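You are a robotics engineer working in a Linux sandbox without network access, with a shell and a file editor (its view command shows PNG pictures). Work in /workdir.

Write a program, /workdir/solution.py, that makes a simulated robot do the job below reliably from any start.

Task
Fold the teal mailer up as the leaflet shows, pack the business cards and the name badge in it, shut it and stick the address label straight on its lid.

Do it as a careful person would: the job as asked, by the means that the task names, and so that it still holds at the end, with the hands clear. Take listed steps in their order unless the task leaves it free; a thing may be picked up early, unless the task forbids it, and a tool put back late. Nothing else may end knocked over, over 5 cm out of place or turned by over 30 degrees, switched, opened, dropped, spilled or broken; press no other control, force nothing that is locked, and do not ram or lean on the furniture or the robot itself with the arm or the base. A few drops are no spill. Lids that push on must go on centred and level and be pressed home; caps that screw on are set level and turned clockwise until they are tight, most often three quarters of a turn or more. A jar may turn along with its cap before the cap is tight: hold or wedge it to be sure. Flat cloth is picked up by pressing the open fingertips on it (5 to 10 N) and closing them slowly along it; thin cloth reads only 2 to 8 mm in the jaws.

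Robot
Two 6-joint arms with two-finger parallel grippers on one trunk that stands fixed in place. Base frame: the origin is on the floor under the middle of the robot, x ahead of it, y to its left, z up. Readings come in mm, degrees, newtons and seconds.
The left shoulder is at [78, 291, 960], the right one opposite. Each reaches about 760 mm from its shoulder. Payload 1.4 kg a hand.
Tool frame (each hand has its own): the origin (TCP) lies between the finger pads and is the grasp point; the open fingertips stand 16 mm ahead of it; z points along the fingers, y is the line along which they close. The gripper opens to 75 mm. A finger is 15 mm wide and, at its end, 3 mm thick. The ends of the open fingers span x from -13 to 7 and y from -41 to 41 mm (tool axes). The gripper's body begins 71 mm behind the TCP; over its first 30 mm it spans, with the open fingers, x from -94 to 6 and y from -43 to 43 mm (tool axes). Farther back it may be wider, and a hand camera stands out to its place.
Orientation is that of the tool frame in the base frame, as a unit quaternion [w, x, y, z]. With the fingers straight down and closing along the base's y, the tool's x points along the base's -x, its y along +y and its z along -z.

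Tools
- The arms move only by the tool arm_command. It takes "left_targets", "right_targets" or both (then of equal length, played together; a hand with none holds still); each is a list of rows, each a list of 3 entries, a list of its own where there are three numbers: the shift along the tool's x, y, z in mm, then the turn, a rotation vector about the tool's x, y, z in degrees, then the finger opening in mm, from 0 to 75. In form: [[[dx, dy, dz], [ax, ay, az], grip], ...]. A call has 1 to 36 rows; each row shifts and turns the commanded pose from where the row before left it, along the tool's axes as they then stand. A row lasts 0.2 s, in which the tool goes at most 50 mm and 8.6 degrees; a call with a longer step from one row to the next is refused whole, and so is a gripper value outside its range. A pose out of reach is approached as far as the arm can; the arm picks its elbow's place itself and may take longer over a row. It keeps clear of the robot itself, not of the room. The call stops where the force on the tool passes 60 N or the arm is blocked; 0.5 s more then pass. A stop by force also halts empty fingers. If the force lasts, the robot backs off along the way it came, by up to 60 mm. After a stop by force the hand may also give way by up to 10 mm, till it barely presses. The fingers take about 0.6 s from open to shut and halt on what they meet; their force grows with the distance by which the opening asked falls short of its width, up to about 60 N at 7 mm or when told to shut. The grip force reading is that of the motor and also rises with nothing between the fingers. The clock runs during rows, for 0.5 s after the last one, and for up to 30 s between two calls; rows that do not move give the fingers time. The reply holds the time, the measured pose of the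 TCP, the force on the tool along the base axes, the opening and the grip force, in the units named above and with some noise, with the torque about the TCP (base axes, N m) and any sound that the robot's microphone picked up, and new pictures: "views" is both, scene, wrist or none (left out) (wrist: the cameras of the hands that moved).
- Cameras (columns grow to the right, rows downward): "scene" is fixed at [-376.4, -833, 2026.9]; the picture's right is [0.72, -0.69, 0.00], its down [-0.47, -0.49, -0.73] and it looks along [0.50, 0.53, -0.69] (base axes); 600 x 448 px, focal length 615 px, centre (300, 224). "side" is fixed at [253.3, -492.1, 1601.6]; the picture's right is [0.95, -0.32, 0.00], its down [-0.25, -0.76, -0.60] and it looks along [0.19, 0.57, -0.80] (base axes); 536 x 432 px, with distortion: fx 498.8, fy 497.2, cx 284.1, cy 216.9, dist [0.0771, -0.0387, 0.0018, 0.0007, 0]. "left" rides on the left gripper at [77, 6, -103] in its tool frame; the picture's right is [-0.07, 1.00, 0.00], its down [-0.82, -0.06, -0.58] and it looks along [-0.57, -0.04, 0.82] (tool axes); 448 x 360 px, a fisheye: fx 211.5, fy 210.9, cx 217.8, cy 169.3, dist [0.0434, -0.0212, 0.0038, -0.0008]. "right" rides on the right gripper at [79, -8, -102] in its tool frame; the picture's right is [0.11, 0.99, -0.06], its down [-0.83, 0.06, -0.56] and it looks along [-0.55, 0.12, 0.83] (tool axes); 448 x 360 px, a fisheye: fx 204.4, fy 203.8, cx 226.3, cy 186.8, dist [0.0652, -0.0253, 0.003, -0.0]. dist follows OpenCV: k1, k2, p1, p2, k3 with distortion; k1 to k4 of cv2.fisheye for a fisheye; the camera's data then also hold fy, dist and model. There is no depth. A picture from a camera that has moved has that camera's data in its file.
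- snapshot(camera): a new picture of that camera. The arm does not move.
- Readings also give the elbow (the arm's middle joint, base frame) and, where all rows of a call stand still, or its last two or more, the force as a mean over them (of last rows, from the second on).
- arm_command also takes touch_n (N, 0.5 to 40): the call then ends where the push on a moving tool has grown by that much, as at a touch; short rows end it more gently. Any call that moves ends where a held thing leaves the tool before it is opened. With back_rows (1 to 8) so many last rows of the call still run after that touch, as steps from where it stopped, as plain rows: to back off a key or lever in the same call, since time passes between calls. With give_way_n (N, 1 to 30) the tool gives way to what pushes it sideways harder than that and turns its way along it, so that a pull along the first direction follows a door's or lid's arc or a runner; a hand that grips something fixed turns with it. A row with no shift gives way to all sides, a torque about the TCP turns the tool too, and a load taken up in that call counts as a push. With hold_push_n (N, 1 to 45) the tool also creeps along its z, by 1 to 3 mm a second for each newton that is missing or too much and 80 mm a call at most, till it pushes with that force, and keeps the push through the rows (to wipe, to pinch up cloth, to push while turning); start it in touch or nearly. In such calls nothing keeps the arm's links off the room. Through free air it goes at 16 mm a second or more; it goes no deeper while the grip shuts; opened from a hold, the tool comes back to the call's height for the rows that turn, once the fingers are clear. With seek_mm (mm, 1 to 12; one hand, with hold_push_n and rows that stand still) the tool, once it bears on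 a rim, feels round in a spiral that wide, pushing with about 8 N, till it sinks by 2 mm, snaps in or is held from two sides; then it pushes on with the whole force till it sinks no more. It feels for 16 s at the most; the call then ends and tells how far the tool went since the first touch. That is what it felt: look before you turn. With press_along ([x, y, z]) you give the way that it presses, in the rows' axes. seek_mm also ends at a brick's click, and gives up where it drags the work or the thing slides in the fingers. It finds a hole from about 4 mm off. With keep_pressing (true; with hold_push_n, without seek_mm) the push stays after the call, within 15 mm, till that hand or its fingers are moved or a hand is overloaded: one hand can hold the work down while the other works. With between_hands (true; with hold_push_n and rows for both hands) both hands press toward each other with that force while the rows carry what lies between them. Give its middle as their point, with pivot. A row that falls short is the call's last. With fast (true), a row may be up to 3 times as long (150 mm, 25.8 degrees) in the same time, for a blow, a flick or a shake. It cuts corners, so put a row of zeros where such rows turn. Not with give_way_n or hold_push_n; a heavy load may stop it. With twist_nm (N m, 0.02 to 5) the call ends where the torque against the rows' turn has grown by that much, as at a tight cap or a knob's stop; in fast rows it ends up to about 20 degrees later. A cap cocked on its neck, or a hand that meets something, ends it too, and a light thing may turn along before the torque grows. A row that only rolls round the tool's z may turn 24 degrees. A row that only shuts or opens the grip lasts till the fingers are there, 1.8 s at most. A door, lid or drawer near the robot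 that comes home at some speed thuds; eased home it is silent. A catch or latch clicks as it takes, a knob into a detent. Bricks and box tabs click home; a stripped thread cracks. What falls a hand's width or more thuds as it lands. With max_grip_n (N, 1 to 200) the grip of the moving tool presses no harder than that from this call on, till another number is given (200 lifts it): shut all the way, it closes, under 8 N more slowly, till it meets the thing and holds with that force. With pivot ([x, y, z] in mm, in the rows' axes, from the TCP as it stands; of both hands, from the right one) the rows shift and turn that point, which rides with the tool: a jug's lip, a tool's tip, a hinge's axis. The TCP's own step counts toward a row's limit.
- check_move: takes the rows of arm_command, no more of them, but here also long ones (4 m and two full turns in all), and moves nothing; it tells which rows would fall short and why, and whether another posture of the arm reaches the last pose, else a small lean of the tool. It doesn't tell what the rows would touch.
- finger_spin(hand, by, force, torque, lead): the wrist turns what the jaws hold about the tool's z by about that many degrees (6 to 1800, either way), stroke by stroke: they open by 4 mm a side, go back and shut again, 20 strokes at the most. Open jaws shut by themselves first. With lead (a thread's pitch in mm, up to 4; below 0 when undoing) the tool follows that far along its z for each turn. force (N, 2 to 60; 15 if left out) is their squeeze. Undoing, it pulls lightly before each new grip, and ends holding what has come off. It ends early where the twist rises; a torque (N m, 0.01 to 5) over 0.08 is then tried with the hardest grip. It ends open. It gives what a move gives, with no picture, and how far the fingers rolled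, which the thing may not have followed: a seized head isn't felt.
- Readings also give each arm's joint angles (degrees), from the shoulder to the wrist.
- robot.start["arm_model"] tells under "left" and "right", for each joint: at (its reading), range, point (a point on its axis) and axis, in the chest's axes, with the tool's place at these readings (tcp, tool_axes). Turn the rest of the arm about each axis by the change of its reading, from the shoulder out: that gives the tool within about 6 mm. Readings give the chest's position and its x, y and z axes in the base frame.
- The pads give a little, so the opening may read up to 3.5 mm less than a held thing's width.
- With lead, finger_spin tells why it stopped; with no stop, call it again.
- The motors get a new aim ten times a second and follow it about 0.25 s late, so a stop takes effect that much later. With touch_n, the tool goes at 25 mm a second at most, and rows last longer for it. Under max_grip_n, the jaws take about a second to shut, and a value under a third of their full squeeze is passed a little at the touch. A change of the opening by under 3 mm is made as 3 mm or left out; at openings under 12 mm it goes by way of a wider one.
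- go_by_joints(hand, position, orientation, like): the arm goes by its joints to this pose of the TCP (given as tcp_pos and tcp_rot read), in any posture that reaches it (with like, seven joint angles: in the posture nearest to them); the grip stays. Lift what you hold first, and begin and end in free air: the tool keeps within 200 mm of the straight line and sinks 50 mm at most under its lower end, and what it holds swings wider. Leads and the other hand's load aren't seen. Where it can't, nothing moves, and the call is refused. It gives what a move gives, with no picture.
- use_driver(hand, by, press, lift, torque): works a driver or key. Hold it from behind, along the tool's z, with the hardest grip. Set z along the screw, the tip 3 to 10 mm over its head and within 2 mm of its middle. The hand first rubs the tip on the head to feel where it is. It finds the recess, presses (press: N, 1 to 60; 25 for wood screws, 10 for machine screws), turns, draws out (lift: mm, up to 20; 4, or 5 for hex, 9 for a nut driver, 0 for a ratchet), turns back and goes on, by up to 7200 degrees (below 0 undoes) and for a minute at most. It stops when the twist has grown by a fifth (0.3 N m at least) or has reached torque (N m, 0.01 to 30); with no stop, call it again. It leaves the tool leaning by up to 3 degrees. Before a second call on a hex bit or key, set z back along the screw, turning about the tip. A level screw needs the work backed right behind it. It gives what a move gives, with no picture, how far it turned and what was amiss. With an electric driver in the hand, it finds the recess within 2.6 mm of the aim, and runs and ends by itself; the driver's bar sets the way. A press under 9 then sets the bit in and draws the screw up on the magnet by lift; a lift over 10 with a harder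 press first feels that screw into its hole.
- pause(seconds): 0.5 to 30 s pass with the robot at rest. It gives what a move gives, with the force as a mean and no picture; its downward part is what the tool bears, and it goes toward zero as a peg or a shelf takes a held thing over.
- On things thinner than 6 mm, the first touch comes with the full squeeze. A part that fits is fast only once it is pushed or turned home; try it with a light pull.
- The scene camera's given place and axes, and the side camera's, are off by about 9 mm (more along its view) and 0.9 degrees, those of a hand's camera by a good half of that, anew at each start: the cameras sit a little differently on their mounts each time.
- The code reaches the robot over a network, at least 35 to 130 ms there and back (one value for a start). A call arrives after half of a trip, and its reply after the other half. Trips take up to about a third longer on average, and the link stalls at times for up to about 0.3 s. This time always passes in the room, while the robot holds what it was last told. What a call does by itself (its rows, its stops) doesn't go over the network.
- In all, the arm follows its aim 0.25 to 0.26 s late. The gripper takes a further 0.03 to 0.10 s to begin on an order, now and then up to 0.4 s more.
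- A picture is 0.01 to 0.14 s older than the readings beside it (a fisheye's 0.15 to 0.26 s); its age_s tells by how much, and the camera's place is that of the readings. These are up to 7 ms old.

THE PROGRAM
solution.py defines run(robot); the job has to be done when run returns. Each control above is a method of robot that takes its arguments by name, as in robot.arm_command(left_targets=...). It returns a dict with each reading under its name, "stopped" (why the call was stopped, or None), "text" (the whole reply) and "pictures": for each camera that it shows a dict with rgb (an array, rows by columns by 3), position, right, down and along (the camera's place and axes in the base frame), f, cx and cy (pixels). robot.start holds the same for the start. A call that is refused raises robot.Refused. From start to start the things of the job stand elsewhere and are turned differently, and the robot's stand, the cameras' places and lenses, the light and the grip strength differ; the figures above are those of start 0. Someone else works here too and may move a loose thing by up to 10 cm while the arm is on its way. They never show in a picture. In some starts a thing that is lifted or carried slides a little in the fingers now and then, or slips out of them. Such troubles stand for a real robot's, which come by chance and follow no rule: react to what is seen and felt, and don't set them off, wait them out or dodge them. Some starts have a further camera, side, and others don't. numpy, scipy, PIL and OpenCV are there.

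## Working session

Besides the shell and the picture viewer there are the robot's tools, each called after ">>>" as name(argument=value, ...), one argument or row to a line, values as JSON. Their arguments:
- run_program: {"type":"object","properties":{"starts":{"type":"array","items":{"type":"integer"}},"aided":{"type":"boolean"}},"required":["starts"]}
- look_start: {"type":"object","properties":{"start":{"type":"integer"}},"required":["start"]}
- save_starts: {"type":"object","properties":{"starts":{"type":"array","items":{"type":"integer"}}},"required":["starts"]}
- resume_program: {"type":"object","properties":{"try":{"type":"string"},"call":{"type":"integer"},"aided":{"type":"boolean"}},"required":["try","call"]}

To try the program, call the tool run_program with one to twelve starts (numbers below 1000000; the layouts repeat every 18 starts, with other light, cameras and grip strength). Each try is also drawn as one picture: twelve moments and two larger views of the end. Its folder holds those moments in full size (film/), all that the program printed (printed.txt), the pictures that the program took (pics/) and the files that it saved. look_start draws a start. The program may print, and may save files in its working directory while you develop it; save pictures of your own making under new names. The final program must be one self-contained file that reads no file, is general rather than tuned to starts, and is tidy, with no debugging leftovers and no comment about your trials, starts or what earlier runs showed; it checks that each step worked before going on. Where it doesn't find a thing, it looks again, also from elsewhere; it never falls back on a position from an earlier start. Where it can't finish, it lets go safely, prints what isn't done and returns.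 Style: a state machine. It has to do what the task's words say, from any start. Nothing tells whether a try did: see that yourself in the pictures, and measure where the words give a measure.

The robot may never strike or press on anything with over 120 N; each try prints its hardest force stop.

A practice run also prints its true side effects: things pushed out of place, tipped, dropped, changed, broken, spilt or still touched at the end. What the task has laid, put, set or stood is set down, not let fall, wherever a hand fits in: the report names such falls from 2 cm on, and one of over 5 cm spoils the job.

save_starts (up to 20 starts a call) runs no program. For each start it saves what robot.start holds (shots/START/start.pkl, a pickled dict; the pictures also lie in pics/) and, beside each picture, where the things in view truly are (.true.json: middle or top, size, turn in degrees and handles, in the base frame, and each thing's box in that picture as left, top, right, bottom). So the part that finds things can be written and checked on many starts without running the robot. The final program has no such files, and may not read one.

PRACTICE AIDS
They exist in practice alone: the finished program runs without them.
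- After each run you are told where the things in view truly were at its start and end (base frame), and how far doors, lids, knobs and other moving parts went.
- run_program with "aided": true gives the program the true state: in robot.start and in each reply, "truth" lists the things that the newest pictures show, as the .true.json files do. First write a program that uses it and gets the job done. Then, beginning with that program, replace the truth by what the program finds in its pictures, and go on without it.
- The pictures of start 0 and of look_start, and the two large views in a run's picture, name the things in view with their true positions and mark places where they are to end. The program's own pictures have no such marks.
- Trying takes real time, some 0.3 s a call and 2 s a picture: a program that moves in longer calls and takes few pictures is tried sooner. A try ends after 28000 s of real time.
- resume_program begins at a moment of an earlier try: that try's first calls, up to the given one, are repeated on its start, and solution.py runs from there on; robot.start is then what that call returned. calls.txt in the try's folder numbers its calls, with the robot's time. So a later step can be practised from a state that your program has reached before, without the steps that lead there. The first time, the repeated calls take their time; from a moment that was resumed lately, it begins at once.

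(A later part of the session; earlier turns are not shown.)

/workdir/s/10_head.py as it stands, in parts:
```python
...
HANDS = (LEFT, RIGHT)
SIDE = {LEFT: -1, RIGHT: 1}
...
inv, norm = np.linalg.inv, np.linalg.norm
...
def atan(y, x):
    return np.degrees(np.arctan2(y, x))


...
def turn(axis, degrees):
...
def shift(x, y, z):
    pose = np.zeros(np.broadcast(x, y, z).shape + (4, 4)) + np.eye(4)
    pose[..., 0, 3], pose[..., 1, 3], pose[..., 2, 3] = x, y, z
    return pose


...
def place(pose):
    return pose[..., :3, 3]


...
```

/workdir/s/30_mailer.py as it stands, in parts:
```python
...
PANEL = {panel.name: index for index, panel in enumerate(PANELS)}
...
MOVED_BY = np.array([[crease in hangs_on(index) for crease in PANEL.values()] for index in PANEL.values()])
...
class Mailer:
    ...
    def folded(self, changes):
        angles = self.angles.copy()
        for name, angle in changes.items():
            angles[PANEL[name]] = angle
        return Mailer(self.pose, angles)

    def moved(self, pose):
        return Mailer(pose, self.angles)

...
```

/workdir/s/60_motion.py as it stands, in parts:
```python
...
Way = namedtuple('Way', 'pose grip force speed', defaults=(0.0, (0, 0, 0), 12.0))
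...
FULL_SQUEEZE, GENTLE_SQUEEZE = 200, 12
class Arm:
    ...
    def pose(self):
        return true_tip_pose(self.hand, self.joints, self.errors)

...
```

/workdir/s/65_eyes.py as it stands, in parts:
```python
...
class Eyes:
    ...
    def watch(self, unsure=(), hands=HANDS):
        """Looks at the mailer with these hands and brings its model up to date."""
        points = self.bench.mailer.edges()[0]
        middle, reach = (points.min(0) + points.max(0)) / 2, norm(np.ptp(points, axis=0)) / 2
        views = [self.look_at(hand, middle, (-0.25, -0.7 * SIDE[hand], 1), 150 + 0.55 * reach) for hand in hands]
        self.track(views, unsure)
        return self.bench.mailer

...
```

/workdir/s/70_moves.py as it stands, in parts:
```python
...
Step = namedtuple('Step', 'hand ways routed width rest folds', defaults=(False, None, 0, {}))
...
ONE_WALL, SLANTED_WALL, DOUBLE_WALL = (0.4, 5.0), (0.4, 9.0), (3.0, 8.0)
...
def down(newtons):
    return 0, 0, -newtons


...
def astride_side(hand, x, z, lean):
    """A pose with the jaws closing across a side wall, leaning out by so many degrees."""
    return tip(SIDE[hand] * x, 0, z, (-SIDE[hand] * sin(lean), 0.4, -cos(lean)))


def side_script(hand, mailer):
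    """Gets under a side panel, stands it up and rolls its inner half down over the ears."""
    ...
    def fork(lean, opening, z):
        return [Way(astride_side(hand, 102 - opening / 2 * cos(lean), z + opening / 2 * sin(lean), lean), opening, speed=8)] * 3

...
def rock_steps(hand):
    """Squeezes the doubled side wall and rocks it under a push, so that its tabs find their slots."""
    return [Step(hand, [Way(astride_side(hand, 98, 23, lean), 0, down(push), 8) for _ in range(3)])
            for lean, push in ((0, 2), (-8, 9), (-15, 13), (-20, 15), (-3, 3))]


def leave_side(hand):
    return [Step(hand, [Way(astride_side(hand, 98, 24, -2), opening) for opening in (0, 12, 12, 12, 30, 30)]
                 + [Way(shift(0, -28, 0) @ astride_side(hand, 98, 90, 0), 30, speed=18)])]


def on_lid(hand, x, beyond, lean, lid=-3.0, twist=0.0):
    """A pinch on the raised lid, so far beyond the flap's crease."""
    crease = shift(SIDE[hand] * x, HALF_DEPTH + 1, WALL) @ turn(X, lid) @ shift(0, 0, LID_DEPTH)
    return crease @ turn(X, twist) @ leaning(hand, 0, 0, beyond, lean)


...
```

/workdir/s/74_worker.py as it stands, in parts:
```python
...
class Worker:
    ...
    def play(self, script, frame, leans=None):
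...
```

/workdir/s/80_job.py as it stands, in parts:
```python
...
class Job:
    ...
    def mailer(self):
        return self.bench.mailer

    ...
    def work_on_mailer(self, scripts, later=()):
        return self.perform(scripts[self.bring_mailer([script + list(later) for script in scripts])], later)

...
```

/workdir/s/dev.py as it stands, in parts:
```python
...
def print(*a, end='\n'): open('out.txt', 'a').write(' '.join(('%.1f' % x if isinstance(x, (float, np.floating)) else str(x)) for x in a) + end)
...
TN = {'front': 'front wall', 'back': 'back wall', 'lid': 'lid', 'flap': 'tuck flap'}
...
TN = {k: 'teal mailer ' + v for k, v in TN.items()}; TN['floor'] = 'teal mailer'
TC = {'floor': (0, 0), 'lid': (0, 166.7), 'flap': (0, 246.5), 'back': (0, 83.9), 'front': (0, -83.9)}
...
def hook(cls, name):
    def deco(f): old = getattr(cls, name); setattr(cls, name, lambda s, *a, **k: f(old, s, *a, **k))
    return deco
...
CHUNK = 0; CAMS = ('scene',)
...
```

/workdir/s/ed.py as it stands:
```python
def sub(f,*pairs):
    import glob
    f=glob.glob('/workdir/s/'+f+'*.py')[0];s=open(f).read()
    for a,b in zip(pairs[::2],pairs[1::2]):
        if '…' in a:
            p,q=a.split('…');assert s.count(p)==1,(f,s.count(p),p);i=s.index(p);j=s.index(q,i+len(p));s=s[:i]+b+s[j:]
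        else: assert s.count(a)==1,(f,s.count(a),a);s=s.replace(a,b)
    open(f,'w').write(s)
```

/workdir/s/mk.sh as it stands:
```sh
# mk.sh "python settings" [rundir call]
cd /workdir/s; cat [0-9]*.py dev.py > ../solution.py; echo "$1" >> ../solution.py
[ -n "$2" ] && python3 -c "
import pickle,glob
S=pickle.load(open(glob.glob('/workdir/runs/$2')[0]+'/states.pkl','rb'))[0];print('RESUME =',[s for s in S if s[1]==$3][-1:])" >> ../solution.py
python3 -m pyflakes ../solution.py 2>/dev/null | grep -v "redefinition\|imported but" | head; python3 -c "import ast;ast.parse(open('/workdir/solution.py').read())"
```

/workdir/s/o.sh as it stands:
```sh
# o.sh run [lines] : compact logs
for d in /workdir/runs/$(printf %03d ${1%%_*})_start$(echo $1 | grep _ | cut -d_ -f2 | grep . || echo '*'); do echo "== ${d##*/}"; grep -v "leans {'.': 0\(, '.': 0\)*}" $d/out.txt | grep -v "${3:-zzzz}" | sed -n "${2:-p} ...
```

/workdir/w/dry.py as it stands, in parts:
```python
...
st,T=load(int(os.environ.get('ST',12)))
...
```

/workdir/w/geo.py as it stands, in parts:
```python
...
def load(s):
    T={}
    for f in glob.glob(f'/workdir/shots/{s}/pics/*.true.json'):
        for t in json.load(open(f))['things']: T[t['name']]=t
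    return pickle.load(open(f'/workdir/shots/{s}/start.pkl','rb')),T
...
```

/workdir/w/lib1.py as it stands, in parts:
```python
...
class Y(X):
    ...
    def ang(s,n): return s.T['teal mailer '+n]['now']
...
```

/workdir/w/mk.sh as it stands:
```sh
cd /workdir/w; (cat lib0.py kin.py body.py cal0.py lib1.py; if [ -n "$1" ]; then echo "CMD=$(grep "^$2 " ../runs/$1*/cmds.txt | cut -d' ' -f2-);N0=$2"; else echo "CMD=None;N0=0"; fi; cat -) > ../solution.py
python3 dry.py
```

```bash
cd /workdir/s; sh o.sh 56
```

```text
== 056_start4
#289 t509 fold_front
 site 0 [435 -5 745.9] -87.2 0.0 [0 2]
 .294 r e2,0,3 w63.9 M0,0/0/0 
 .297 l e0,-10,5 w0.0 M0,1/0/0 fr=141
 .300 l e0,1,0 w0.0 M0,1/0/0 
 .302 r e-2,0,0 w63.9 M-1,1/0/0 
 T 436,-4,746/-87 fr=84 ba=84 li=10
#306 t551 fold_front
#306 t551 fold_ears
 site 0 [436.3 -4.1 745.9] -87.4 4.1 [4.1]
 leans {'r': 0, 'l': -6}
 .309 r e0,1,-2 w1.4 M0,1/0/0 
 .311 r e0,0,-3 w1.4 M-1,0/0/0 fr=88
 .314 l e-2,-2,-2 w0.0 M-1,0/0/0 fr=88 ba=78 lbe=152
 .317 l e1,-2,-2 w0.0 M-1,0/0/0 fr=88
 .320 l e-4,1,-1 w0.0 M-1,0/0/0 fr=88 ba=78 lfe=138
 .323 l e1,-1,1 w0.0 M-1,0/0/0 fr=88 ba=78 lfe=82
 .325 r e0,-2,-2 w26.2 M-2,-1/1/0 lfe=82
 T 436,-2,746/-87 fr=84 ba=78 li=9 lfe=82 lbe=91
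#329 t621 fold_ears
 site 0 [435.6 -2.1 745.9] -86.8 0.0 [0]
 .332 r e0,2,-1 w1.4 M0,3/0/0 
 .334 r e1,2,-2 w1.4 M-1,2/0/0 
 .337 l e-2,4,0 w0.0 M-1,2/0/0 lfe=169
 .340 l e0,-3,-1 w0.0 M-1,2/0/0 lfe=101
 .342 r e0,-2,-2 w26.2 M-1,2/0/0 lfe=101
 T 437,-1,746/-86 fr=84 ba=78 li=9 lfe=101 lbe=91
#346 t665 fold_ears
 site 0 [436.6 -1.1 745.9] -86.3 0.0 [0]
 .350 l e1,0,1 w1.6 M0,0/0/0 
 .352 l e0,1,0 w1.6 M1,0/0/0 fr=88
 .357 r e1,-3,-4 w0.0 M-3,3/2/0 fr=88 rbe=142 rw=4
 .360 r e0,0,-1 w0.0 M-2,3/2/0 fr=88 rbe=85 rw=4
 .363 r e4,1,-3 w0.0 M-2,2/2/0 fr=88 rfe=140 rbe=84
 .366 r e0,0,-1 w0.0 M-2,2/1/0 fr=88 rfe=83 rbe=84
 .368 l e0,0,1 w26.5 M-2,2/1/0 rfe=83 rbe=84
 T 438,1,746/-85 fr=84 ba=76 li=7 lfe=101 lbe=91 rfe=83 rbe=84 rw=4
#372 t734 fold_ears
 site 0 [438.4 1.1 745.9] -85.1 0.0 [0]
 .375 l e1,1,0 w1.4 M0,1/0/0 
 .377 l e-1,0,-1 w1.4 M1,0/0/0 fr=88
 .381 r e4,4,-1 w0.0 M1,0/0/0 fr=88 rfe=160
 .384 r e1,-1,0 w0.0 M1,0/0/0 fr=88 rfe=96
 .386 l e1,0,0 w26.5 M0,0/0/0 rfe=96
 T 438,1,746/-85 fr=84 ba=76 li=7 lfe=101 lbe=91 rfe=96 rbe=84 rw=4
#390 t774 fold_ears
#390 t774 fold_sides
 site 0 [437.7 1 745.9] -85.0 0.0 [0]
 .394 l e1,1,1 w1.6 M0,1/1/0 
 .396 r e0,-1,-1 w0.0 M0,1/1/0 
 .398 l e-1,-1,-1 w1.6 M-5,-3/1/16 fr=80 lo=6
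 .400 r e3,1,0 w0.0 M-5,-3/1/16 fr=80 lo=6
 .402 l e0,0,1 w1.6 M0,0/1/0 fr=89 ro=33 rt=7 ri=6
 !#404 stopped: stopped in row 3 (right hand): the held thing left the tool; the commanded pose is now the measured o stopped in row 3 (right hand): the held thing left
 .405 r e0,0,0 w23.7 M-1,1/1/0 fr=89 rbe=90 rt=38 ri=112
 .407 l e11,10,18 w26.5 M-2,2/1/0 rfe=92 rbe=89 rt=39 ri=113
 .409 l e8,9,14 w26.5 M-3,2/2/0 rfe=90 rbe=89 rt=40 ri=108
 .411 r e-8,7,9 w5.1 M-9,3/1/2 rfe=90 rbe=90 rt=50 ri=129
 .413 r e-17,10,8 w5.5 M-16,8/0/0 ba=80 rfe=90 rbe=90 rt=53 ri=127
 .415 r e-27,11,7 w6.4 M-29,11/0/0 ba=81 rfe=90 rbe=90 rt=55 ri=125
 .417 r e-33,12,6 w7.8 M-35,13/0/0 ba=82 rfe=90 rbe=90 rt=60 ri=120
 .419 r e-14,10,9 w5.1 M-16,5/1/1 ba=82 rfe=90 rbe=90 rt=51 ri=128
 .421 r e-11,10,9 w5.1 M-14,4/2/2 ba=82 rfe=90 rbe=90 rt=51 ri=128
 .423 r e-18,11,7 w5.3 M-19,9/1/0 ba=82 rfe=90 rbe=90 rt=54 ri=126
 .425 r e-27,12,7 w6.7 M-28,12/0/0 ba=82 rfe=90 rbe=90 rt=58 ri=121
 .427 r e-36,15,6 w7.6 M-38,15/0/0 ba=82 rfe=90 rbe=90 rt=62 ri=118
 .429 r e-14,11,9 w5.1 M-17,6/1/0 ba=82 rfe=90 rbe=90 rt=52 ri=128
 .431 r e-11,10,9 w5.1 M-15,4/1/2 ba=82 rfe=90 rbe=90 rt=52 ri=128
 .433 r e-19,11,8 w5.3 M-20,10/1/0 ba=82 rfe=90 rbe=90 rt=54 ri=126
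 .435 r e-30,14,6 w6.4 M-32,13/0/0 ba=82 rfe=90 rbe=90 rt=58 ri=122
 .437 r e-34,14,6 w8.1 M-36,15/0/0 ba=82 rfe=90 rbe=90 rt=64 ri=116
 .439 r e-13,11,9 w5.1 M-16,6/2/0 ba=82 rfe=90 rbe=90 rt=52 ri=128
 .441 r e-11,11,9 w5.1 M-14,5/2/2 ba=82 rfe=90 rbe=90 rt=52 ri=128
 .443 r e-20,13,7 w5.3 M-21,12/1/0 ba=82 rfe=90 rbe=90 rt=54 ri=126
 .445 r e-29,15,6 w6.4 M-31,15/0/0 ba=82 rfe=90 rbe=90 rt=58 ri=122
 .447 r e-34,16,6 w7.8 M-37,17/0/0 ba=82 rfe=90 rbe=90 rt=63 ri=117
 .449 r e-13,12,9 w5.1 M-16,6/2/0 ba=82 rfe=90 rbe=90 rt=52 ri=128
 .451 r e-1,-3,-2 w29.0 M13,-44/-3/32 ba=82 rfe=90 rbe=89 rt=43 ri=101
 T 403,-4,753/-94 fr=84 ba=75 li=7 lfe=101 lbe=90 rfe=90 rbe=85 rw=4 ro=88 rt=31 ri=76
#455 t847 fold_sides
 site 0 [440 0 745.9] -90.0 7.3 
 .460 l e11,14,17 w1.4 M-12,19/1/0 fr=81
 .462 l e10,13,19 w1.2 M-17,52/4/3 fr=78
 .464 l e8,11,16 w26.2 M-17,54/4/0 fr=80
 T 458,9,746/-90 fr=80 ba=75 li=7 lfe=101 lbe=90 rfe=90 rbe=84 rw=4 ro=51 rt=31 ri=76
 .473 l e17,18,26 w0.0 M20,36/-2/0 fr=66
fold_sides: the left hand does not hold what it should
#473 t877 fold_sides
 T 494,-11,746/-92 fr=68 ba=75 li=7 lfe=101 lbe=90 rfe=90 rbe=84 rw=4 ro=51 rt=31 ri=76
 site 0 [494.2 -11.3 745.9] -92.1 0.0 [0]
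 .483 l e15,18,27 w0.0 M18,26/0/0 
fold_sides: the left hand does not hold what it should
#483 t896 fold_sides
 T 520,-30,746/-92 fr=68 ba=75 li=7 lfe=101 lbe=90 rfe=90 rbe=84 rw=4 ro=51 rt=31 ri=76
 site 0 [519.6 -30.1 745.9] -92.3 0.0 [0]
 .493 l e13,16,28 w0.0 M0,0/0/0 
fold_sides: the left hand does not hold what it should
#493 t912 fold_sides
 T 520,-30,746/-92 fr=68 ba=75 li=7 lfe=101 lbe=90 rfe=90 rbe=84 rw=4 ro=51 rt=31 ri=76
 site 0 [519.6 -30.1 745.9] -92.3 0.0 [0]
 .503 l e13,15,27 w0.0 M0,0/0/0 
fold_sides: the left hand does not hold what it should
Not finished: stopped at the step "fold_sides".
#503 t928 real 544 cpu 11
```

```bash
cd /workdir/s; python3 - <<'E'
from ed import sub
import pickle
L=pickle.load(open('/workdir/runs/056_start4/log.pkl','rb'));print([e[3]['stopped'] for e in L if e[0]==404])
sub('60',"        for hand in steps if reply['stopped'] else short:","        for hand in HANDS if reply['stopped'] else short:")
sub('70',"    return [Step(hand, [Way(astride_side(hand, 98, 23, lean)…def leave_side",'''    return [Step(hand, [Way(astride_side(hand, 98, 31, lean), 0, down(push), 8)] * count)
            for lean, push, count in ((2, 0, 7), (-10, 7, 1), (-17, 10, 1), (-23, 12, 1), (-29, 14, 1), (-35, 14, 1))]


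''',"fork(0, 38, 26) + fork(-2, 25, 22)","fork(0, 38, 28) + fork(0, 25, 29)","astride_side(hand, 98, 24, -2), opening","astride_side(hand, 98, 31, -2), opening")
sub('80',"                for _ in range(4):\n                    for step in rock…                self.eyes.watch([f'{hand} {part}'",'''                for squeeze in (35, 50, 25):
                    self.hands[hand].squeeze = squeeze
                    for step in rock_steps(hand):
                        if self.hands.clicks < clicks + 2:
                            self.worker.play([step], self.mailer.pose, leans)
                self.hands[hand].squeeze = FULL_SQUEEZE
                self.worker.play(leave_side(hand), self.mailer.pose, leans)
''',"(('back', 152), ('front', 134))","(('back', 154), ('front', 144))")
E
sh mk.sh "USE_TRUTH=True;VERBOSE=1;STOP='pack';LIMIT=2;PATIENCE=5" 056_start4 390
```

```text
['stopped in row 3 (right hand): the held thing left the tool; the commanded pose is now the measured one']
```

>>> resume_program(
  try="056_start4",
  call=390,
  aided=true,
)

```text
start 4: the program ran to its end; ended at 891 s after 85 calls; force stops 0; side effects: post badge broken; picture: runs/057_start4/film.png
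truly, at the start (base frame, mm): teal mailer middle [520.0, 123.0, 744.0], turned 138.0 degrees; business cards middle [620.0, -277.0, 753.0], turned 52.0 degrees; teal mailer inside top [518.0, 120.0, 745.0], turned 138.0 degrees; name badge middle [436.0, -241.0, 751.0], turned -79.0 degrees; address label middle [640.0, 306.0, 818.0], turned -50.0 degrees; teal mailer right back ear middle [374.0, 143.0, 744.0], turned to 0.0 degrees (shut 90.0, open 0.0); teal mailer right lid wing middle [323.0, 73.0, 744.0], turned to 0.0 degrees (shut 90.0, open 0.0); teal mailer right inner wall middle [377.0, 251.0, 744.0], turned to 0.0 degrees (shut 90.0, open 0.0); teal mailer right wall top middle [400.0, 230.0, 744.0], turned to 0.0 degrees (shut 90.0, open 0.0); teal mailer right outer wall middle [423.0, 210.0, 744.0], turned to 0.0 degrees (shut 90.0, open 0.0); teal mailer lid middle [409.0, -1.0, 744.0], turned to -0.0 degrees (shut 90.0, open 0.0); teal mailer back wall middle [464.0, 60.0, 744.0], turned to -0.0 degrees (shut 90.0, open 0.0); teal mailer tuck flap middle [356.0, -61.0, 744.0], turned to -0.0 degrees (shut 90.0, open 0.0); teal mailer right front ear middle [483.0, 266.0, 744.0], turned to -0.0 degrees (shut 90.0, open 0.0); name slat middle [517.0, -468.0, 760.0], turned -83.0 degrees; teal mailer front wall middle [576.0, 186.0, 744.0], turned to 0.0 degrees (shut 90.0, open 0.0)
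truly, at the end (base frame, mm): teal mailer middle [392.0, 24.0, 744.0], turned -86.0 degrees; business cards middle [587.0, -298.0, 753.0], turned 0.0 degrees; teal mailer inside top [396.0, 24.0, 745.0], turned -86.0 degrees; name badge middle [470.0, -300.0, 751.0], turned 0.0 degrees; address label middle [640.0, 306.0, 818.0], turned -50.0 degrees; teal mailer tuck flap middle [451.0, 28.0, 936.0], turned to 0.5 degrees (shut 90.0, open 0.0); teal mailer left lid wing middle [443.0, 142.0, 857.0], turned to 1.0 degrees (shut 90.0, open 0.0); teal mailer lid middle [453.0, 28.0, 856.0], turned to 7.2 degrees (shut 90.0, open 0.0); teal mailer right lid wing middle [460.0, -86.0, 857.0], turned to 3.8 degrees (shut 90.0, open 0.0); teal mailer left inner wall middle [384.0, 131.0, 803.0], turned to 56.4 degrees (shut 90.0, open 0.0); teal mailer left wall top middle [382.0, 159.0, 792.0], turned to 55.2 degrees (shut 90.0, open 0.0); teal mailer right inner wall middle [401.0, -86.0, 802.0], turned to 72.3 degrees (shut 90.0, open 0.0); teal mailer left back ear middle [418.0, 125.0, 774.0], turned to 88.1 degrees (shut 90.0, open 0.0); teal mailer back wall middle [450.0, 28.0, 773.0], turned to 83.8 degrees (shut 90.0, open 0.0); teal mailer right wall top middle [403.0, -114.0, 791.0], turned to 40.5 degrees (shut 90.0, open 0.0); teal mailer left outer wall middle [383.0, 142.0, 767.0], turned to 51.7 degrees (shut 90.0, open 0.0)
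truly, parts that move: teal mailer right back ear turns from 90 (shut) to 0 (open) degrees: 0 at the start, -1.3 to 141.9 on the way, 84.1 at the end; teal mailer right lid wing turns from 90 (shut) to 0 (open) degrees: 0 at the start, 0 to 4.3 on the way, 3.8 at the end; teal mailer right inner wall turns from 90 (shut) to 0 (open) degrees: 0 at the start, 0 to 128.1 on the way, 72.3 at the end; teal mailer right wall top turns from 90 (shut) to 0 (open) degrees: 0 at the start, -0.2 to 87.5 on the way, 40.5 at the end; teal mailer right outer wall turns from 90 (shut) to 0 (open) degrees: 0 at the start, 0 to 90.5 on the way, 50.4 at the end; teal mailer lid turns from 90 (shut) to 0 (open) degrees: -0 at the start, -0 to 9.7 on the way, 7.2 at the end; teal mailer back wall turns from 90 (shut) to 0 (open) degrees: -0 at the start, -0 to 85.7 on the way, 83.8 at the end; teal mailer tuck flap turns from 90 (shut) to 0 (open) degrees: -0 at the start, -0 to 0.6 on the way, 0.5 at the end
```

```bash
cd /workdir/s; sh o.sh 57
```

```text
== 057_start4
#390 t774 fold_sides
 site 0 [437.7 1 745.9] -85.0 0.0 [0]
 .393 l e2,1,1 w1.6 M0,1/0/0 
 .395 r e0,-1,-1 w0.0 M0,1/1/0 
 .397 l e-1,-1,-1 w1.6 M-5,-4/1/15 fr=80 lo=6
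 .399 r e2,0,0 w0.0 M-5,-4/1/15 fr=80 lo=6
 .401 l e1,0,1 w1.6 M0,0/0/0 fr=89 ro=34 rt=7 ri=6
 !#402 stopped: stopped in row 36 (right hand): the held thing left the tool; the commanded pose is now the measured stopped in row 36 (right hand): the held thing lef
 .404 r e1,5,4 w24.2 M0,0/1/0 fr=89 rbe=90 rt=38 ri=110
 .406 l e0,-1,-1 w26.5 M-1,0/1/0 rfe=92 rbe=89 rt=39 ri=110
 .408 l e0,-2,0 w26.5 M-1,0/1/0 rfe=92 rbe=89 rt=39 ri=110
 .410 r e-2,3,2 w5.3 M-4,-3/1/3 ba=79 rfe=90 rbe=90 rt=51 ri=128
 .412 r e-17,5,0 w6.2 M-18,2/1/0 ba=80 rfe=90 rbe=90 rt=54 ri=126
 .414 r e-25,7,0 w7.8 M-27,4/1/0 ba=81 rfe=90 rbe=90 rt=56 ri=124
 .416 r e-30,7,-1 w10.3 M-32,5/1/0 ba=82 rfe=90 rbe=90 rt=65 ri=115
 .418 r e-32,8,-1 w13.1 M-35,7/0/0 ba=82 rfe=90 rbe=90 rt=73 ri=108
 .420 r e-35,10,-2 w15.6 M-39,9/0/0 ba=83 li=3 rfe=90 rbe=90 rt=80 ri=100
 .422 r e-2,4,2 w5.3 M-4,-3/2/3 ba=83 rfe=90 rbe=90 rt=52 ri=127
 .424 r e-19,7,1 w6.0 M-20,4/1/1 ba=83 rfe=90 rbe=90 rt=56 ri=124
 .426 r e-35,12,-1 w6.7 M-37,11/0/0 ba=83 rfe=90 rbe=90 rt=59 ri=121
 .428 r e-42,13,-2 w8.5 M-45,14/0/0 ba=83 rfe=90 rbe=90 rt=66 ri=114
 .430 r e-47,14,-3 w10.8 M-50,15/-1/0 ba=83 rfe=90 rbe=90 rt=76 ri=104
 !#431 heard: click, click
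 .432 r e-52,15,-3 w13.1 M-56,17/-1/0 ba=83 rfe=90 rbe=90
 .434 r e1,-1,0 w30.1 M-8,-15/-1/0 rfe=90 ro=52 rt=40 ri=70
 T 422,8,746/-86 fr=84 ba=82 li=7 lfe=101 lbe=90 rfe=90 rbe=85 rw=4 ro=52 rt=40 ri=70
#438 t835 fold_sides
 site 0 [422.2 7.6 745.9] -86.1 1.8 [1.8]
 leans {'r': 0, 'l': -6}
 .444 r e-1,2,0 w1.4 M7,2/0/0 rfe=96
 .448 l e0,1,0 w0.0 M7,2/0/0 rfe=96
 .450 r e0,1,2 w1.4 M12,1/0/19 fr=89 rfe=95
 .452 l e-2,-2,-1 w0.0 M12,1/0/19 fr=89 rfe=95
 .454 r e1,0,-1 w1.4 M8,0/0/0 fr=89 lo=31 lt=7 li=7 rfe=95
 .457 l e6,4,2 w23.5 M8,0/0/0 fr=89 lfe=90 lt=99 li=51 rfe=95
 .459 r e1,0,0 w26.5 M7,0/0/0 lfe=90 lt=100 li=51 rfe=95
 .461 r e-1,0,1 w26.5 M7,0/0/0 ba=86 lfe=90 lt=100 li=51
 .463 l e3,3,3 w8.5 M2,-1/0/1 ba=86 lfe=89 lt=77 li=98
 .465 l e21,4,0 w6.4 M22,3/1/0 ba=86 lfe=90 lt=73 li=107 rfe=95
 .467 l e26,5,-1 w8.5 M28,5/0/0 ba=86 lfe=90 lt=82 li=99 rfe=95
 !#468 heard: click, click
 .469 l e30,6,-1 w11.0 M34,6/1/0 ba=86 lfe=90 lt=92 li=88 rfe=95
 .471 l e-2,-3,-2 w29.9 M-25,-27/3/15 lfe=89 lo=87 lt=66 li=68
 T 396,19,746/-86 fr=84 ba=84 li=7 lfe=101 lbe=88 lo=52 lt=55 li=56 rfe=95 rbe=84 rw=4 ro=50 rt=40 ri=72
#475 t891 fold_sides
#475 t891 real 160 cpu 3
```

```bash
cd /workdir/s; python3 - <<'E'
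from ed import sub
sub('70',"def rock_steps(hand):…def on_lid(",'''def lever_steps(hand):
    """Squeezes the doubled side wall and leans on it more and more, which shears its tabs into their slots."""
    return [Step(hand, [Way(astride_side(hand, 98, 31, 2), speed=8)] * 5, width=DOUBLE_WALL)] + [
        Step(hand, [Way(astride_side(hand, 98 + 1.3 * lean, 31, -lean), 0, down(min(0.55 * lean, 15)), 8)])
        for lean in (13, 20, 26, 31, 35, 39, 43, 47)]


def leave_side(hand, lean, width):
    """Lets the wall go before the hand rights itself, so that the tabs are not drawn out again."""
    wide = width + 16
    return [Step(hand, [Way(astride_side(hand, 98, 31, lean), opening) for opening in (width + 3, wide, wide, wide)]
                 + [Way(astride_side(hand, 98, 36, 0), wide), Way(shift(0, -22, 0) @ astride_side(hand, 98, 90, 0), wide, speed=18)])]


''',"(0.4, 9.0), (3.0, 8.0)","(0.4, 11.0), (3.0, 16.0)")
sub('80',"                clicks = self.hands.clicks…        return 'pack'\n\n    def pack",'''                leans = self.work_on_mailer([side_script(hand, self.mailer)], lever_steps(hand)[:4])
                clicked = self.lock_side(hand, leans)
                self.eyes.watch([f'{hand} {part}' for part in ('outer', 'top', 'inner')])
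                if clicked and self.mailer[f'{hand} outer'] > 80:
                    self.locked.add(hand)
                return 'fold_sides'
''',"    def next_peak(",'''    def lock_side(self, hand, leans):
        """Levers on a rolled side wall till its tabs click, and lets it go; tells whether they did."""
        arm, clicks = self.hands[hand], self.hands.clicks
        for step in lever_steps(hand):
            if self.hands.clicks < clicks + 2:
                self.worker.play([step], self.mailer.pose, leans)
        self.bench.mailer = self.mailer.moved(shift(*place(arm.pose - self.mailer.pose @ astride_side(hand, 98, 31, 0))[:2], 0) @ self.mailer.pose)
        along = arm.pose[:3, 2] @ self.mailer.pose[:3, :3]
        self.worker.play(leave_side(hand, atan(-SIDE[hand] * along[X], -along[Z]), arm.width), self.mailer.pose, leans)
        return self.hands.clicks > clicks

    def next_peak(''')
sub('dev',"else n[:2]","else n[:2].replace('li', 'LID')")
E
sh mk.sh "USE_TRUTH=True;VERBOSE=1;STOP='pack';LIMIT=4;PATIENCE=5" 056_start4 390
```

```text
(no output)
```

>>> resume_program(
  try="056_start4",
  call=390,
  aided=true,
)

```text
start 4: the program ran to its end; ended at 884 s after 81 calls; force stops 0; side effects: post badge broken; picture: runs/058_start4/film.png
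truly, at the start (base frame, mm): teal mailer middle [520.0, 123.0, 744.0], turned 138.0 degrees; business cards middle [620.0, -277.0, 753.0], turned 52.0 degrees; teal mailer inside top [518.0, 120.0, 745.0], turned 138.0 degrees; name badge middle [436.0, -241.0, 751.0], turned -79.0 degrees; address label middle [640.0, 306.0, 818.0], turned -50.0 degrees; teal mailer right back ear middle [374.0, 143.0, 744.0], turned to 0.0 degrees (shut 90.0, open 0.0); teal mailer right lid wing middle [323.0, 73.0, 744.0], turned to 0.0 degrees (shut 90.0, open 0.0); teal mailer right inner wall middle [377.0, 251.0, 744.0], turned to 0.0 degrees (shut 90.0, open 0.0); teal mailer right wall top middle [400.0, 230.0, 744.0], turned to 0.0 degrees (shut 90.0, open 0.0); teal mailer right outer wall middle [423.0, 210.0, 744.0], turned to 0.0 degrees (shut 90.0, open 0.0); teal mailer lid middle [409.0, -1.0, 744.0], turned to -0.0 degrees (shut 90.0, open 0.0); teal mailer back wall middle [464.0, 60.0, 744.0], turned to -0.0 degrees (shut 90.0, open 0.0); teal mailer tuck flap middle [356.0, -61.0, 744.0], turned to -0.0 degrees (shut 90.0, open 0.0); teal mailer right front ear middle [483.0, 266.0, 744.0], turned to -0.0 degrees (shut 90.0, open 0.0); name slat middle [517.0, -468.0, 760.0], turned -83.0 degrees; teal mailer front wall middle [576.0, 186.0, 744.0], turned to 0.0 degrees (shut 90.0, open 0.0)
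truly, at the end (base frame, mm): teal mailer middle [453.0, 27.0, 744.0], turned -88.0 degrees; business cards middle [587.0, -298.0, 753.0], turned 0.0 degrees; teal mailer inside top [457.0, 27.0, 745.0], turned -88.0 degrees; name badge middle [470.0, -300.0, 751.0], turned 0.0 degrees; address label middle [640.0, 306.0, 818.0], turned -50.0 degrees; teal mailer tuck flap middle [495.0, 29.0, 935.0], turned to -0.0 degrees (shut 90.0, open 0.0); teal mailer right lid wing middle [507.0, -85.0, 857.0], turned to 4.3 degrees (shut 90.0, open 0.0); teal mailer lid middle [504.0, 29.0, 856.0], turned to 7.4 degrees (shut 90.0, open 0.0); teal mailer left lid wing middle [499.0, 143.0, 857.0], turned to 1.0 degrees (shut 90.0, open 0.0); teal mailer right wall top middle [457.0, -71.0, 802.0], turned to 84.4 degrees (shut 90.0, open 0.0); teal mailer left inner wall middle [449.0, 135.0, 802.0], turned to 57.0 degrees (shut 90.0, open 0.0); teal mailer right back ear middle [489.0, -70.0, 772.0], turned to 89.5 degrees (shut 90.0, open 0.0); teal mailer right inner wall middle [457.0, -69.0, 774.0], turned to 94.8 degrees (shut 90.0, open 0.0); teal mailer right outer wall middle [457.0, -74.0, 773.0], turned to 89.5 degrees (shut 90.0, open 0.0); teal mailer right front ear middle [426.0, -73.0, 772.0], turned to 89.5 degrees (shut 90.0, open 0.0); teal mailer left wall top middle [448.0, 163.0, 792.0], turned to 56.0 degrees (shut 90.0, open 0.0)
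truly, parts that move: teal mailer right back ear turns from 90 (shut) to 0 (open) degrees: 0 at the start, 0 to 91.3 on the way, 89.5 at the end; teal mailer right lid wing turns from 90 (shut) to 0 (open) degrees: 0 at the start, 0 to 4.3 on the way, 4.3 at the end; teal mailer right inner wall turns from 90 (shut) to 0 (open) degrees: 0 at the start, 0 to 128.6 on the way, 94.8 at the end; teal mailer right wall top turns from 90 (shut) to 0 (open) degrees: 0 at the start, -0.2 to 88.7 on the way, 84.4 at the end; teal mailer right outer wall turns from 90 (shut) to 0 (open) degrees: 0 at the start, 0 to 90.5 on the way, 89.5 at the end; teal mailer lid turns from 90 (shut) to 0 (open) degrees: -0 at the start, -0 to 7.7 on the way, 7.4 at the end; teal mailer back wall turns from 90 (shut) to 0 (open) degrees: -0 at the start, -0 to 88.7 on the way, 88.7 at the end; teal mailer tuck flap turns from 90 (shut) to 0 (open) degrees: -0 at the start, -0 to 0.5 on the way, -0 at the end
```

```bash
cd /workdir/s; sh o.sh 58 '9,$p'
```

```text
== 058_start4
 .406 r e0,4,3 w23.7 M-1,1/1/0 fr=89 rbe=90 rt=38 ri=111
 .408 l e-3,-4,-3 w26.5 M-2,2/1/0 rfe=92 rbe=89 rt=39 ri=112
 .410 l e-1,-1,0 w26.5 M-2,1/1/0 rfe=92 rbe=89 rt=40 ri=110
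 .412 r e-1,2,1 w5.3 M-3,-1/1/3 rfe=90 rbe=90 rt=50 ri=129
 .414 r e-20,6,1 w6.7 M-5,4/2/0 ba=80 rfe=90 rbe=90 rt=54 ri=126
 .416 r e-36,7,-1 w7.8 M-12,7/1/0 ba=81 rfe=90 rbe=90 rt=56 ri=124
 .418 r e-45,8,-2 w9.4 M-14,8/1/0 ba=82 rfe=90 rbe=90 rt=62 ri=118
 .420 r e-51,9,-2 w11.3 M-14,8/1/0 ba=82 rfe=90 rbe=90 rt=68 ri=113
 .422 r e-56,9,-3 w12.4 M-14,8/1/0 ba=82 rfe=90 rbe=90 rt=73 ri=107
 .424 r e-60,9,-3 w14.3 M-14,8/1/0 ba=83 rfe=90 rbe=90 rt=80 ri=101
 .426 r e-63,10,-3 w15.9 M-14,8/1/0 ba=83 rfe=90 rbe=90
 !#427 heard: click, click
 .428 r e-68,10,-3 w17.5 M-14,8/1/0 ba=83 LID=4 rfe=90 rbe=90
 .430 r e0,-1,-1 w33.8 M-12,14/0/0 rfe=90 rbe=90
 T 461,22,746/-85 fr=87 ba=87 LID=6 lfe=101 lbe=90 rfe=90 rbe=90 rw=4 ro=90 rt=84 ri=95
#434 t828 fold_sides
 site 0 [460.6 22.1 745.9] -85.3 3.6 [3.6]
 leans {'l': -12, 'r': 0}
 .440 r e1,0,-1 w1.4 M0,1/0/0 
 .444 l e0,0,0 w0.0 M0,1/0/0 
 .446 r e2,-1,-1 w1.4 M5,-2/0/18 
 .448 l e-1,-1,-1 w0.0 M5,-2/0/18 
 .450 r e1,-1,-2 w1.4 M-1,0/0/0 lo=36 lt=7 li=6
 .453 l e1,7,5 w25.1 M0,1/0/0 lfe=94 lt=103 li=43
 .455 r e0,-1,-1 w26.5 M1,0/0/0 lfe=94 lt=103 li=43
 .457 r e-1,0,-1 w26.5 M1,-1/0/0 lfe=94 lt=103 li=43
 .459 l e4,5,5 w6.2 M5,-2/0/1 lfe=90 lt=74 li=104
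 .461 l e26,9,4 w6.2 M11,6/0/1 lfe=90 lt=76 li=104
 .463 l e39,11,2 w7.8 M15,8/0/0 lfe=90 lt=82 li=99
 !#464 heard: click, click
 .465 l e46,11,1 w9.4 M15,8/0/0 lfe=90
 .467 l e-1,-1,-1 w25.1 M-22,-20/2/16 lfe=90 lt=70 li=75
 T 456,22,746/-88 fr=89 ba=87 LID=7 lfe=101 lbe=90 lo=90 lt=56 li=57 rfe=90 rbe=90 rw=4 ro=90 rt=84 ri=95
#471 t884 fold_sides
#471 t884 pack
#471 t884 real 156 cpu 3
```

```bash
cd /workdir/s; python3 - <<'E'
from ed import sub
sub('dev',"    if on and CHUNK: script","    if on and CHUNK and (not CHUNK_IF or eval(CHUNK_IF)): script","CHUNK = 0;","CHUNK = 0; CHUNK_IF = '';",
"    f = T['teal mailer']\n    if len(N)","""    f = T['teal mailer']
    for n in PANEL:
        kids = [k for k in PANEL if k != n and MOVED_BY[PANEL[k], PANEL[n]] and TN[k] in fresh]
        if kids and TN[n] not in fresh and 'teal mailer' in fresh:
            p = m.moved(shift(*f['centre']) @ turn(Z, f['yaw']))
            ang[PANEL[n]] = min(range(0, 120, 2), key=lambda a: sum(norm(place(p.folded({n: a}).frames[PANEL[k]] @ shift(*TC[k], 0)) - T[TN[k]]['centre']) for k in kids))
    if len(N)""")
E
sh mk.sh "USE_TRUTH=True;VERBOSE=1;STOP='pack';LIMIT=1;PATIENCE=5;CHUNK=1;CHUNK_IF='len(script)==1 and len(script[0].ways)==6';CAMS=('scene','own')" 058_start4 434
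```

```text
(no output)
```

>>> resume_program(
  try="058_start4",
  call=434,
  aided=true,
)

```text
start 4: the program ran to its end; ended at 888 s after 63 calls; force stops 0; side effects: post badge broken; picture: runs/059_start4/film.png
truly, at the start (base frame, mm): teal mailer middle [520.0, 123.0, 744.0], turned 138.0 degrees; business cards middle [620.0, -277.0, 753.0], turned 52.0 degrees; teal mailer inside top [518.0, 120.0, 745.0], turned 138.0 degrees; name badge middle [436.0, -241.0, 751.0], turned -79.0 degrees; address label middle [640.0, 306.0, 818.0], turned -50.0 degrees; teal mailer right back ear middle [374.0, 143.0, 744.0], turned to 0.0 degrees (shut 90.0, open 0.0); teal mailer right lid wing middle [323.0, 73.0, 744.0], turned to 0.0 degrees (shut 90.0, open 0.0); teal mailer right inner wall middle [377.0, 251.0, 744.0], turned to 0.0 degrees (shut 90.0, open 0.0); teal mailer right wall top middle [400.0, 230.0, 744.0], turned to 0.0 degrees (shut 90.0, open 0.0); teal mailer right outer wall middle [423.0, 210.0, 744.0], turned to 0.0 degrees (shut 90.0, open 0.0); teal mailer lid middle [409.0, -1.0, 744.0], turned to -0.0 degrees (shut 90.0, open 0.0); teal mailer back wall middle [464.0, 60.0, 744.0], turned to -0.0 degrees (shut 90.0, open 0.0); teal mailer tuck flap middle [356.0, -61.0, 744.0], turned to -0.0 degrees (shut 90.0, open 0.0); teal mailer right front ear middle [483.0, 266.0, 744.0], turned to -0.0 degrees (shut 90.0, open 0.0); name slat middle [517.0, -468.0, 760.0], turned -83.0 degrees; teal mailer front wall middle [576.0, 186.0, 744.0], turned to 0.0 degrees (shut 90.0, open 0.0)
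truly, at the end (base frame, mm): teal mailer middle [478.0, 13.0, 744.0], turned -84.0 degrees; business cards middle [587.0, -298.0, 753.0], turned 0.0 degrees; teal mailer inside top [482.0, 14.0, 745.0], turned -84.0 degrees; name badge middle [470.0, -300.0, 751.0], turned 0.0 degrees; address label middle [640.0, 306.0, 818.0], turned -50.0 degrees; teal mailer tuck flap middle [520.0, 18.0, 935.0], turned to -0.0 degrees (shut 90.0, open 0.0); teal mailer right lid wing middle [538.0, -95.0, 857.0], turned to 4.3 degrees (shut 90.0, open 0.0); teal mailer lid middle [528.0, 19.0, 856.0], turned to 7.4 degrees (shut 90.0, open 0.0); teal mailer left lid wing middle [516.0, 132.0, 857.0], turned to 1.0 degrees (shut 90.0, open 0.0); teal mailer right wall top middle [488.0, -85.0, 802.0], turned to 84.4 degrees (shut 90.0, open 0.0); teal mailer left wall top middle [468.0, 112.0, 803.0], turned to 73.6 degrees (shut 90.0, open 0.0); teal mailer right inner wall middle [488.0, -82.0, 774.0], turned to 94.8 degrees (shut 90.0, open 0.0); teal mailer right outer wall middle [489.0, -87.0, 773.0], turned to 89.5 degrees (shut 90.0, open 0.0); teal mailer right front ear middle [457.0, -88.0, 772.0], turned to 89.5 degrees (shut 90.0, open 0.0); teal mailer right back ear middle [520.0, -81.0, 772.0], turned to 89.5 degrees (shut 90.0, open 0.0); teal mailer left inner wall middle [468.0, 108.0, 775.0], turned to 104.5 degrees (shut 90.0, open 0.0)
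truly, parts that move: teal mailer right back ear turns from 90 (shut) to 0 (open) degrees: 0 at the start, 0 to 91.3 on the way, 89.5 at the end; teal mailer right lid wing turns from 90 (shut) to 0 (open) degrees: 0 at the start, 0 to 4.3 on the way, 4.3 at the end; teal mailer right inner wall turns from 90 (shut) to 0 (open) degrees: 0 at the start, 0 to 128.6 on the way, 94.8 at the end; teal mailer right wall top turns from 90 (shut) to 0 (open) degrees: 0 at the start, -0.2 to 88.7 on the way, 84.4 at the end; teal mailer right outer wall turns from 90 (shut) to 0 (open) degrees: 0 at the start, 0 to 90.5 on the way, 89.5 at the end; teal mailer lid turns from 90 (shut) to 0 (open) degrees: -0 at the start, -0 to 7.4 on the way, 7.4 at the end; teal mailer back wall turns from 90 (shut) to 0 (open) degrees: -0 at the start, -0 to 88.8 on the way, 88.8 at the end; teal mailer tuck flap turns from 90 (shut) to 0 (open) degrees: -0 at the start, -0 to 0.5 on the way, -0 at the end
```

```bash
cd /workdir/s; sh o.sh 59 '10,$p'
```

```text
== 059_start4
 .460 r e1,-1,0 w26.2 M0,1/0/0 lfe=94 lt=103 li=44
 .463 r e1,-1,0 w26.2 M0,1/0/0 lfe=94 lt=103 li=44
 .466 l e7,5,5 w8.1 M7,0/0/1 lfe=90 lt=76 li=98
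 .469 l e24,6,1 w6.9 M9,4/-1/0 lfe=90 lt=78 li=103
 .472 l e34,7,1 w8.3 M11,5/-1/0 lfe=90 lt=83 li=97
 !#473 heard: click, click
 .475 l e42,8,1 w10.1 M12,6/-1/0 lfe=90 lt=92 li=89
 .478 l e8,5,6 w13.1 M10,12/1/0 lfe=90 lt=74 li=104
 .481 l e6,4,6 w26.2 M10,12/1/0 lfe=90 lt=74 li=105
 .484 l e6,4,6 w26.2 M10,12/1/0 lfe=90 lt=74 li=105
 .487 l e6,4,6 w26.2 M10,12/1/0 lfe=90 lt=74 li=105
 .490 l e1,0,1 w26.2 M8,13/1/0 lfe=90 lt=74 li=105
 .493 l e-1,-3,-2 w26.2 M8,12/1/0 lfe=90 lt=74 li=104
 T 481,8,746/-85 fr=89 ba=88 LID=7 lfe=101 lbe=90 lo=88 lt=74 li=104 rfe=90 rbe=90 rw=4 ro=90 rt=84 ri=95
#497 t888 fold_sides
#497 t888 real 81 cpu 2
```

```bash
cd /workdir/s; cat > x.py <<'E'
@hook(Job,'lock_side')
def _(old,s,hand,leans):
    arm=s.hands[hand];P=lambda ways:s.worker.play([Step(hand,ways)],s.mailer.pose,leans)
    for fine,first in((0,1),(1,0),(1,1),(0,2)):
        print('variant',fine,first);c=s.hands.clicks
        P([Way(astride_side(hand,98,31,2),22,speed=8)]+[Way(astride_side(hand,98,31,2),speed=8)]*5)
        for lean in(range(19,40,2) if fine else (20,26,31,35)):
            w=Way(astride_side(hand,98+1.3*lean,31,-lean),0,down(min(.55*lean,15)),8);P([w])
            if s.hands.clicks>c:break
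        if first==1: P([w._replace(grip=40)]*4)
        if first==2: arm.squeeze=8;P([w]*4);arm.squeeze=200
        s.bench.mailer=s.mailer.moved(shift(*place(arm.pose-s.mailer.pose@astride_side(hand,98,31,0))[:2]*(first!=1),0)@s.mailer.pose)
        al=arm.pose[:3,2]@s.mailer.pose[:3,:3]
        P(leave_side(hand,atan(-SIDE[hand]*al[X],-al[Z]),arm.width)[0].ways[:-1])
E
sh mk.sh "USE_TRUTH=True;VERBOSE=1;STOP='pack';LIMIT=1;PATIENCE=5;CAMS=('scene','own')
$(cat x.py)" 058_start4 434
```

```text
(no output)
```

>>> resume_program(
  try="058_start4",
  call=434,
  aided=true,
)

```text
start 4: the program ran to its end; ended at 910 s after 122 calls; force stops 1, the hardest at 80 N; side effects: post badge broken; post box is still touched; picture: runs/060_start4/film.png
truly, at the start (base frame, mm): teal mailer middle [520.0, 123.0, 744.0], turned 138.0 degrees; business cards middle [620.0, -277.0, 753.0], turned 52.0 degrees; teal mailer inside top [518.0, 120.0, 745.0], turned 138.0 degrees; name badge middle [436.0, -241.0, 751.0], turned -79.0 degrees; address label middle [640.0, 306.0, 818.0], turned -50.0 degrees; teal mailer right back ear middle [374.0, 143.0, 744.0], turned to 0.0 degrees (shut 90.0, open 0.0); teal mailer right lid wing middle [323.0, 73.0, 744.0], turned to 0.0 degrees (shut 90.0, open 0.0); teal mailer right inner wall middle [377.0, 251.0, 744.0], turned to 0.0 degrees (shut 90.0, open 0.0); teal mailer right wall top middle [400.0, 230.0, 744.0], turned to 0.0 degrees (shut 90.0, open 0.0); teal mailer right outer wall middle [423.0, 210.0, 744.0], turned to 0.0 degrees (shut 90.0, open 0.0); teal mailer lid middle [409.0, -1.0, 744.0], turned to -0.0 degrees (shut 90.0, open 0.0); teal mailer back wall middle [464.0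, 60.0, 744.0], turned to -0.0 degrees (shut 90.0, open 0.0); teal mailer tuck flap middle [356.0, -61.0, 744.0], turned to -0.0 degrees (shut 90.0, open 0.0); teal mailer right front ear middle [483.0, 266.0, 744.0], turned to -0.0 degrees (shut 90.0, open 0.0); name slat middle [517.0, -468.0, 760.0], turned -83.0 degrees; teal mailer front wall middle [576.0, 186.0, 744.0], turned to 0.0 degrees (shut 90.0, open 0.0)
truly, at the end (base frame, mm): teal mailer middle [483.0, -9.0, 744.0], turned -84.0 degrees; business cards middle [587.0, -298.0, 753.0], turned 0.0 degrees; teal mailer inside top [487.0, -8.0, 745.0], turned -84.0 degrees; name badge middle [470.0, -300.0, 751.0], turned 0.0 degrees; address label middle [640.0, 306.0, 818.0], turned -50.0 degrees; teal mailer left outer wall middle [472.0, 92.0, 773.0], turned to 89.6 degrees (shut 90.0, open 0.0); teal mailer left inner wall middle [473.0, 87.0, 773.0], turned to 83.6 degrees (shut 90.0, open 0.0); teal mailer left front ear middle [441.0, 86.0, 772.0], turned to 89.6 degrees (shut 90.0, open 0.0); teal mailer left wall top middle [472.0, 89.0, 802.0], turned to 96.7 degrees (shut 90.0, open 0.0); teal mailer left back ear middle [503.0, 93.0, 772.0], turned to 89.5 degrees (shut 90.0, open 0.0); teal mailer left lid wing middle [518.0, 110.0, 857.0], turned to 0.9 degrees (shut 90.0, open 0.0); teal mailer front wall middle [428.0, -15.0, 773.0], turned to 89.3 degrees (shut 90.0, open 0.0); teal mailer right wall top middle [494.0, -107.0, 802.0], turned to 84.4 degrees (shut 90.0, open 0.0); teal mailer back wall middle [538.0, -3.0, 773.0], turned to 89.6 degrees (shut 90.0, open 0.0); teal mailer right lid wing middle [542.0, -117.0, 857.0], turned to 4.4 degrees (shut 90.0, open 0.0); teal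 mailer right outer wall middle [495.0, -109.0, 773.0], turned to 89.5 degrees (shut 90.0, open 0.0)
truly, parts that move: teal mailer right back ear turns from 90 (shut) to 0 (open) degrees: 0 at the start, 0 to 89.5 on the way, 89.5 at the end; teal mailer right lid wing turns from 90 (shut) to 0 (open) degrees: 0 at the start, 0 to 4.4 on the way, 4.4 at the end; teal mailer right inner wall turns from 90 (shut) to 0 (open) degrees: 0 at the start, 0 to 94.8 on the way, 94.8 at the end; teal mailer right wall top turns from 90 (shut) to 0 (open) degrees: 0 at the start, 0 to 84.5 on the way, 84.4 at the end; teal mailer right outer wall turns from 90 (shut) to 0 (open) degrees: 0 at the start, 0 to 89.5 on the way, 89.5 at the end; teal mailer lid turns from 90 (shut) to 0 (open) degrees: -0 at the start, -0 to 8.3 on the way, 8.3 at the end; teal mailer back wall turns from 90 (shut) to 0 (open) degrees: -0 at the start, -0 to 89.6 on the way, 89.6 at the end; teal mailer tuck flap turns from 90 (shut) to 0 (open) degrees: -0 at the start, -0 to -0 on the way, -0 at the end
```

```bash
cd /workdir/s; sh o.sh 60 '11,$p'
```

```text
== 060_start4
 .463 r e1,-1,1 w26.2 M0,0/0/0 lfe=94 lt=102 li=43
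variant 0 1
 .466 l e4,4,4 w6.4 M6,-1/0/2 lfe=90 lt=74 li=104
 .469 l e37,8,2 w7.8 M14,4/-1/0 lfe=90 lt=82 li=98
 !#470 heard: click, click
 .472 l e44,8,1 w9.9 M14,4/-1/0 lfe=90 lt=92 li=89
 .475 l e25,-10,-21 w40.0 M8,0/0/0 lfe=90 lt=90 li=90
 .478 l e0,-1,0 w55.9 M6,-3/0/0 lfe=90 lt=90
variant 1 0
 .481 l e0,-1,1 w5.8 M1,-2/0/1 lfe=90 lt=92 li=89
 .484 l e40,5,-1 w7.1 M17,6/-1/0 lfe=90 lt=97 li=84
 .487 l e44,5,-1 w7.4 M19,6/-1/0 lfe=90 lt=97 li=84
 .490 l e47,6,-2 w7.8 M20,7/-1/0 lfe=90 lt=97 li=84
 .493 l e50,6,-2 w8.5 M20,7/-1/0 lfe=90 lt=97 li=84
 .496 l e53,7,-2 w9.0 M21,8/-1/0 lfe=90 lt=97 li=84
 .499 l e56,8,-2 w9.4 M22,9/-1/0 lfe=90 lt=97 li=84
 .502 l e58,8,-2 w10.3 M22,9/-1/0 lfe=90 lt=97 li=84
 .505 l e61,9,-2 w11.0 M23,10/-1/0 lfe=90 lt=97 li=84
 .508 l e63,10,-2 w11.7 M23,10/-1/0 lfe=90 lt=97 li=84
 .511 l e65,10,-2 w12.7 M23,10/-1/0 lfe=90 lt=97 li=84
 .514 l e67,11,-2 w13.3 M23,10/-1/0 lfe=90 lt=97 li=84
 .517 l e0,-1,-1 w29.2 M11,1/-2/0 lfe=90 lt=95 li=86
variant 1 1
 .520 l e-1,-2,-2 w5.8 M1,3/0/2 lfe=90 lt=96 li=84
 .523 l e41,5,-4 w6.9 M19,14/-1/0 lfe=90 lt=97 li=83
 .526 l e45,7,-5 w7.1 M21,14/-1/0 lfe=90 lt=97 li=84
 .529 l e48,6,-5 w7.6 M21,15/-1/0 lfe=90 lt=97 li=84
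 .532 l e55,7,-5 w7.6 M25,16/-1/0 lfe=90 lt=97 li=84
 .535 l e58,7,-5 w8.3 M26,17/-1/0 lfe=90 lt=97 li=84
 .538 l e61,8,-6 w9.0 M26,17/-1/0 lfe=90 lt=97 li=84
 .541 l e63,8,-6 w9.7 M26,17/-1/0 lfe=90 lt=97 li=84
 .544 l e68,11,-5 w10.6 M30,20/-1/0 lfe=90 lt=97 li=84
 .547 l e70,11,-6 w11.0 M30,20/-1/0 lfe=90 lt=97 li=84
 .550 l e72,11,-6 w11.5 M30,20/-1/0 lfe=90 lt=97 li=84
 .553 l e74,11,-6 w12.9 M30,20/-1/0 lfe=90 lt=97 li=84
 !#554 stopped: stopped in row 1 (left hand): the force on the tool passed its limit at 80 N (the readings are from a stops so far: 1, the hardest at 80 N stopped in ro
 .556 l e0,0,0 w32.7 M22,11/1/0 lfe=90 lt=97 li=84
fold_sides: stopped in row 1 (left hand): the force on the tool passed its limit at 80 N (the readings are from after the stop); the commanded pose is now the measured on
#556 t910 fold_sides
#556 t910 real 144 cpu 2
```

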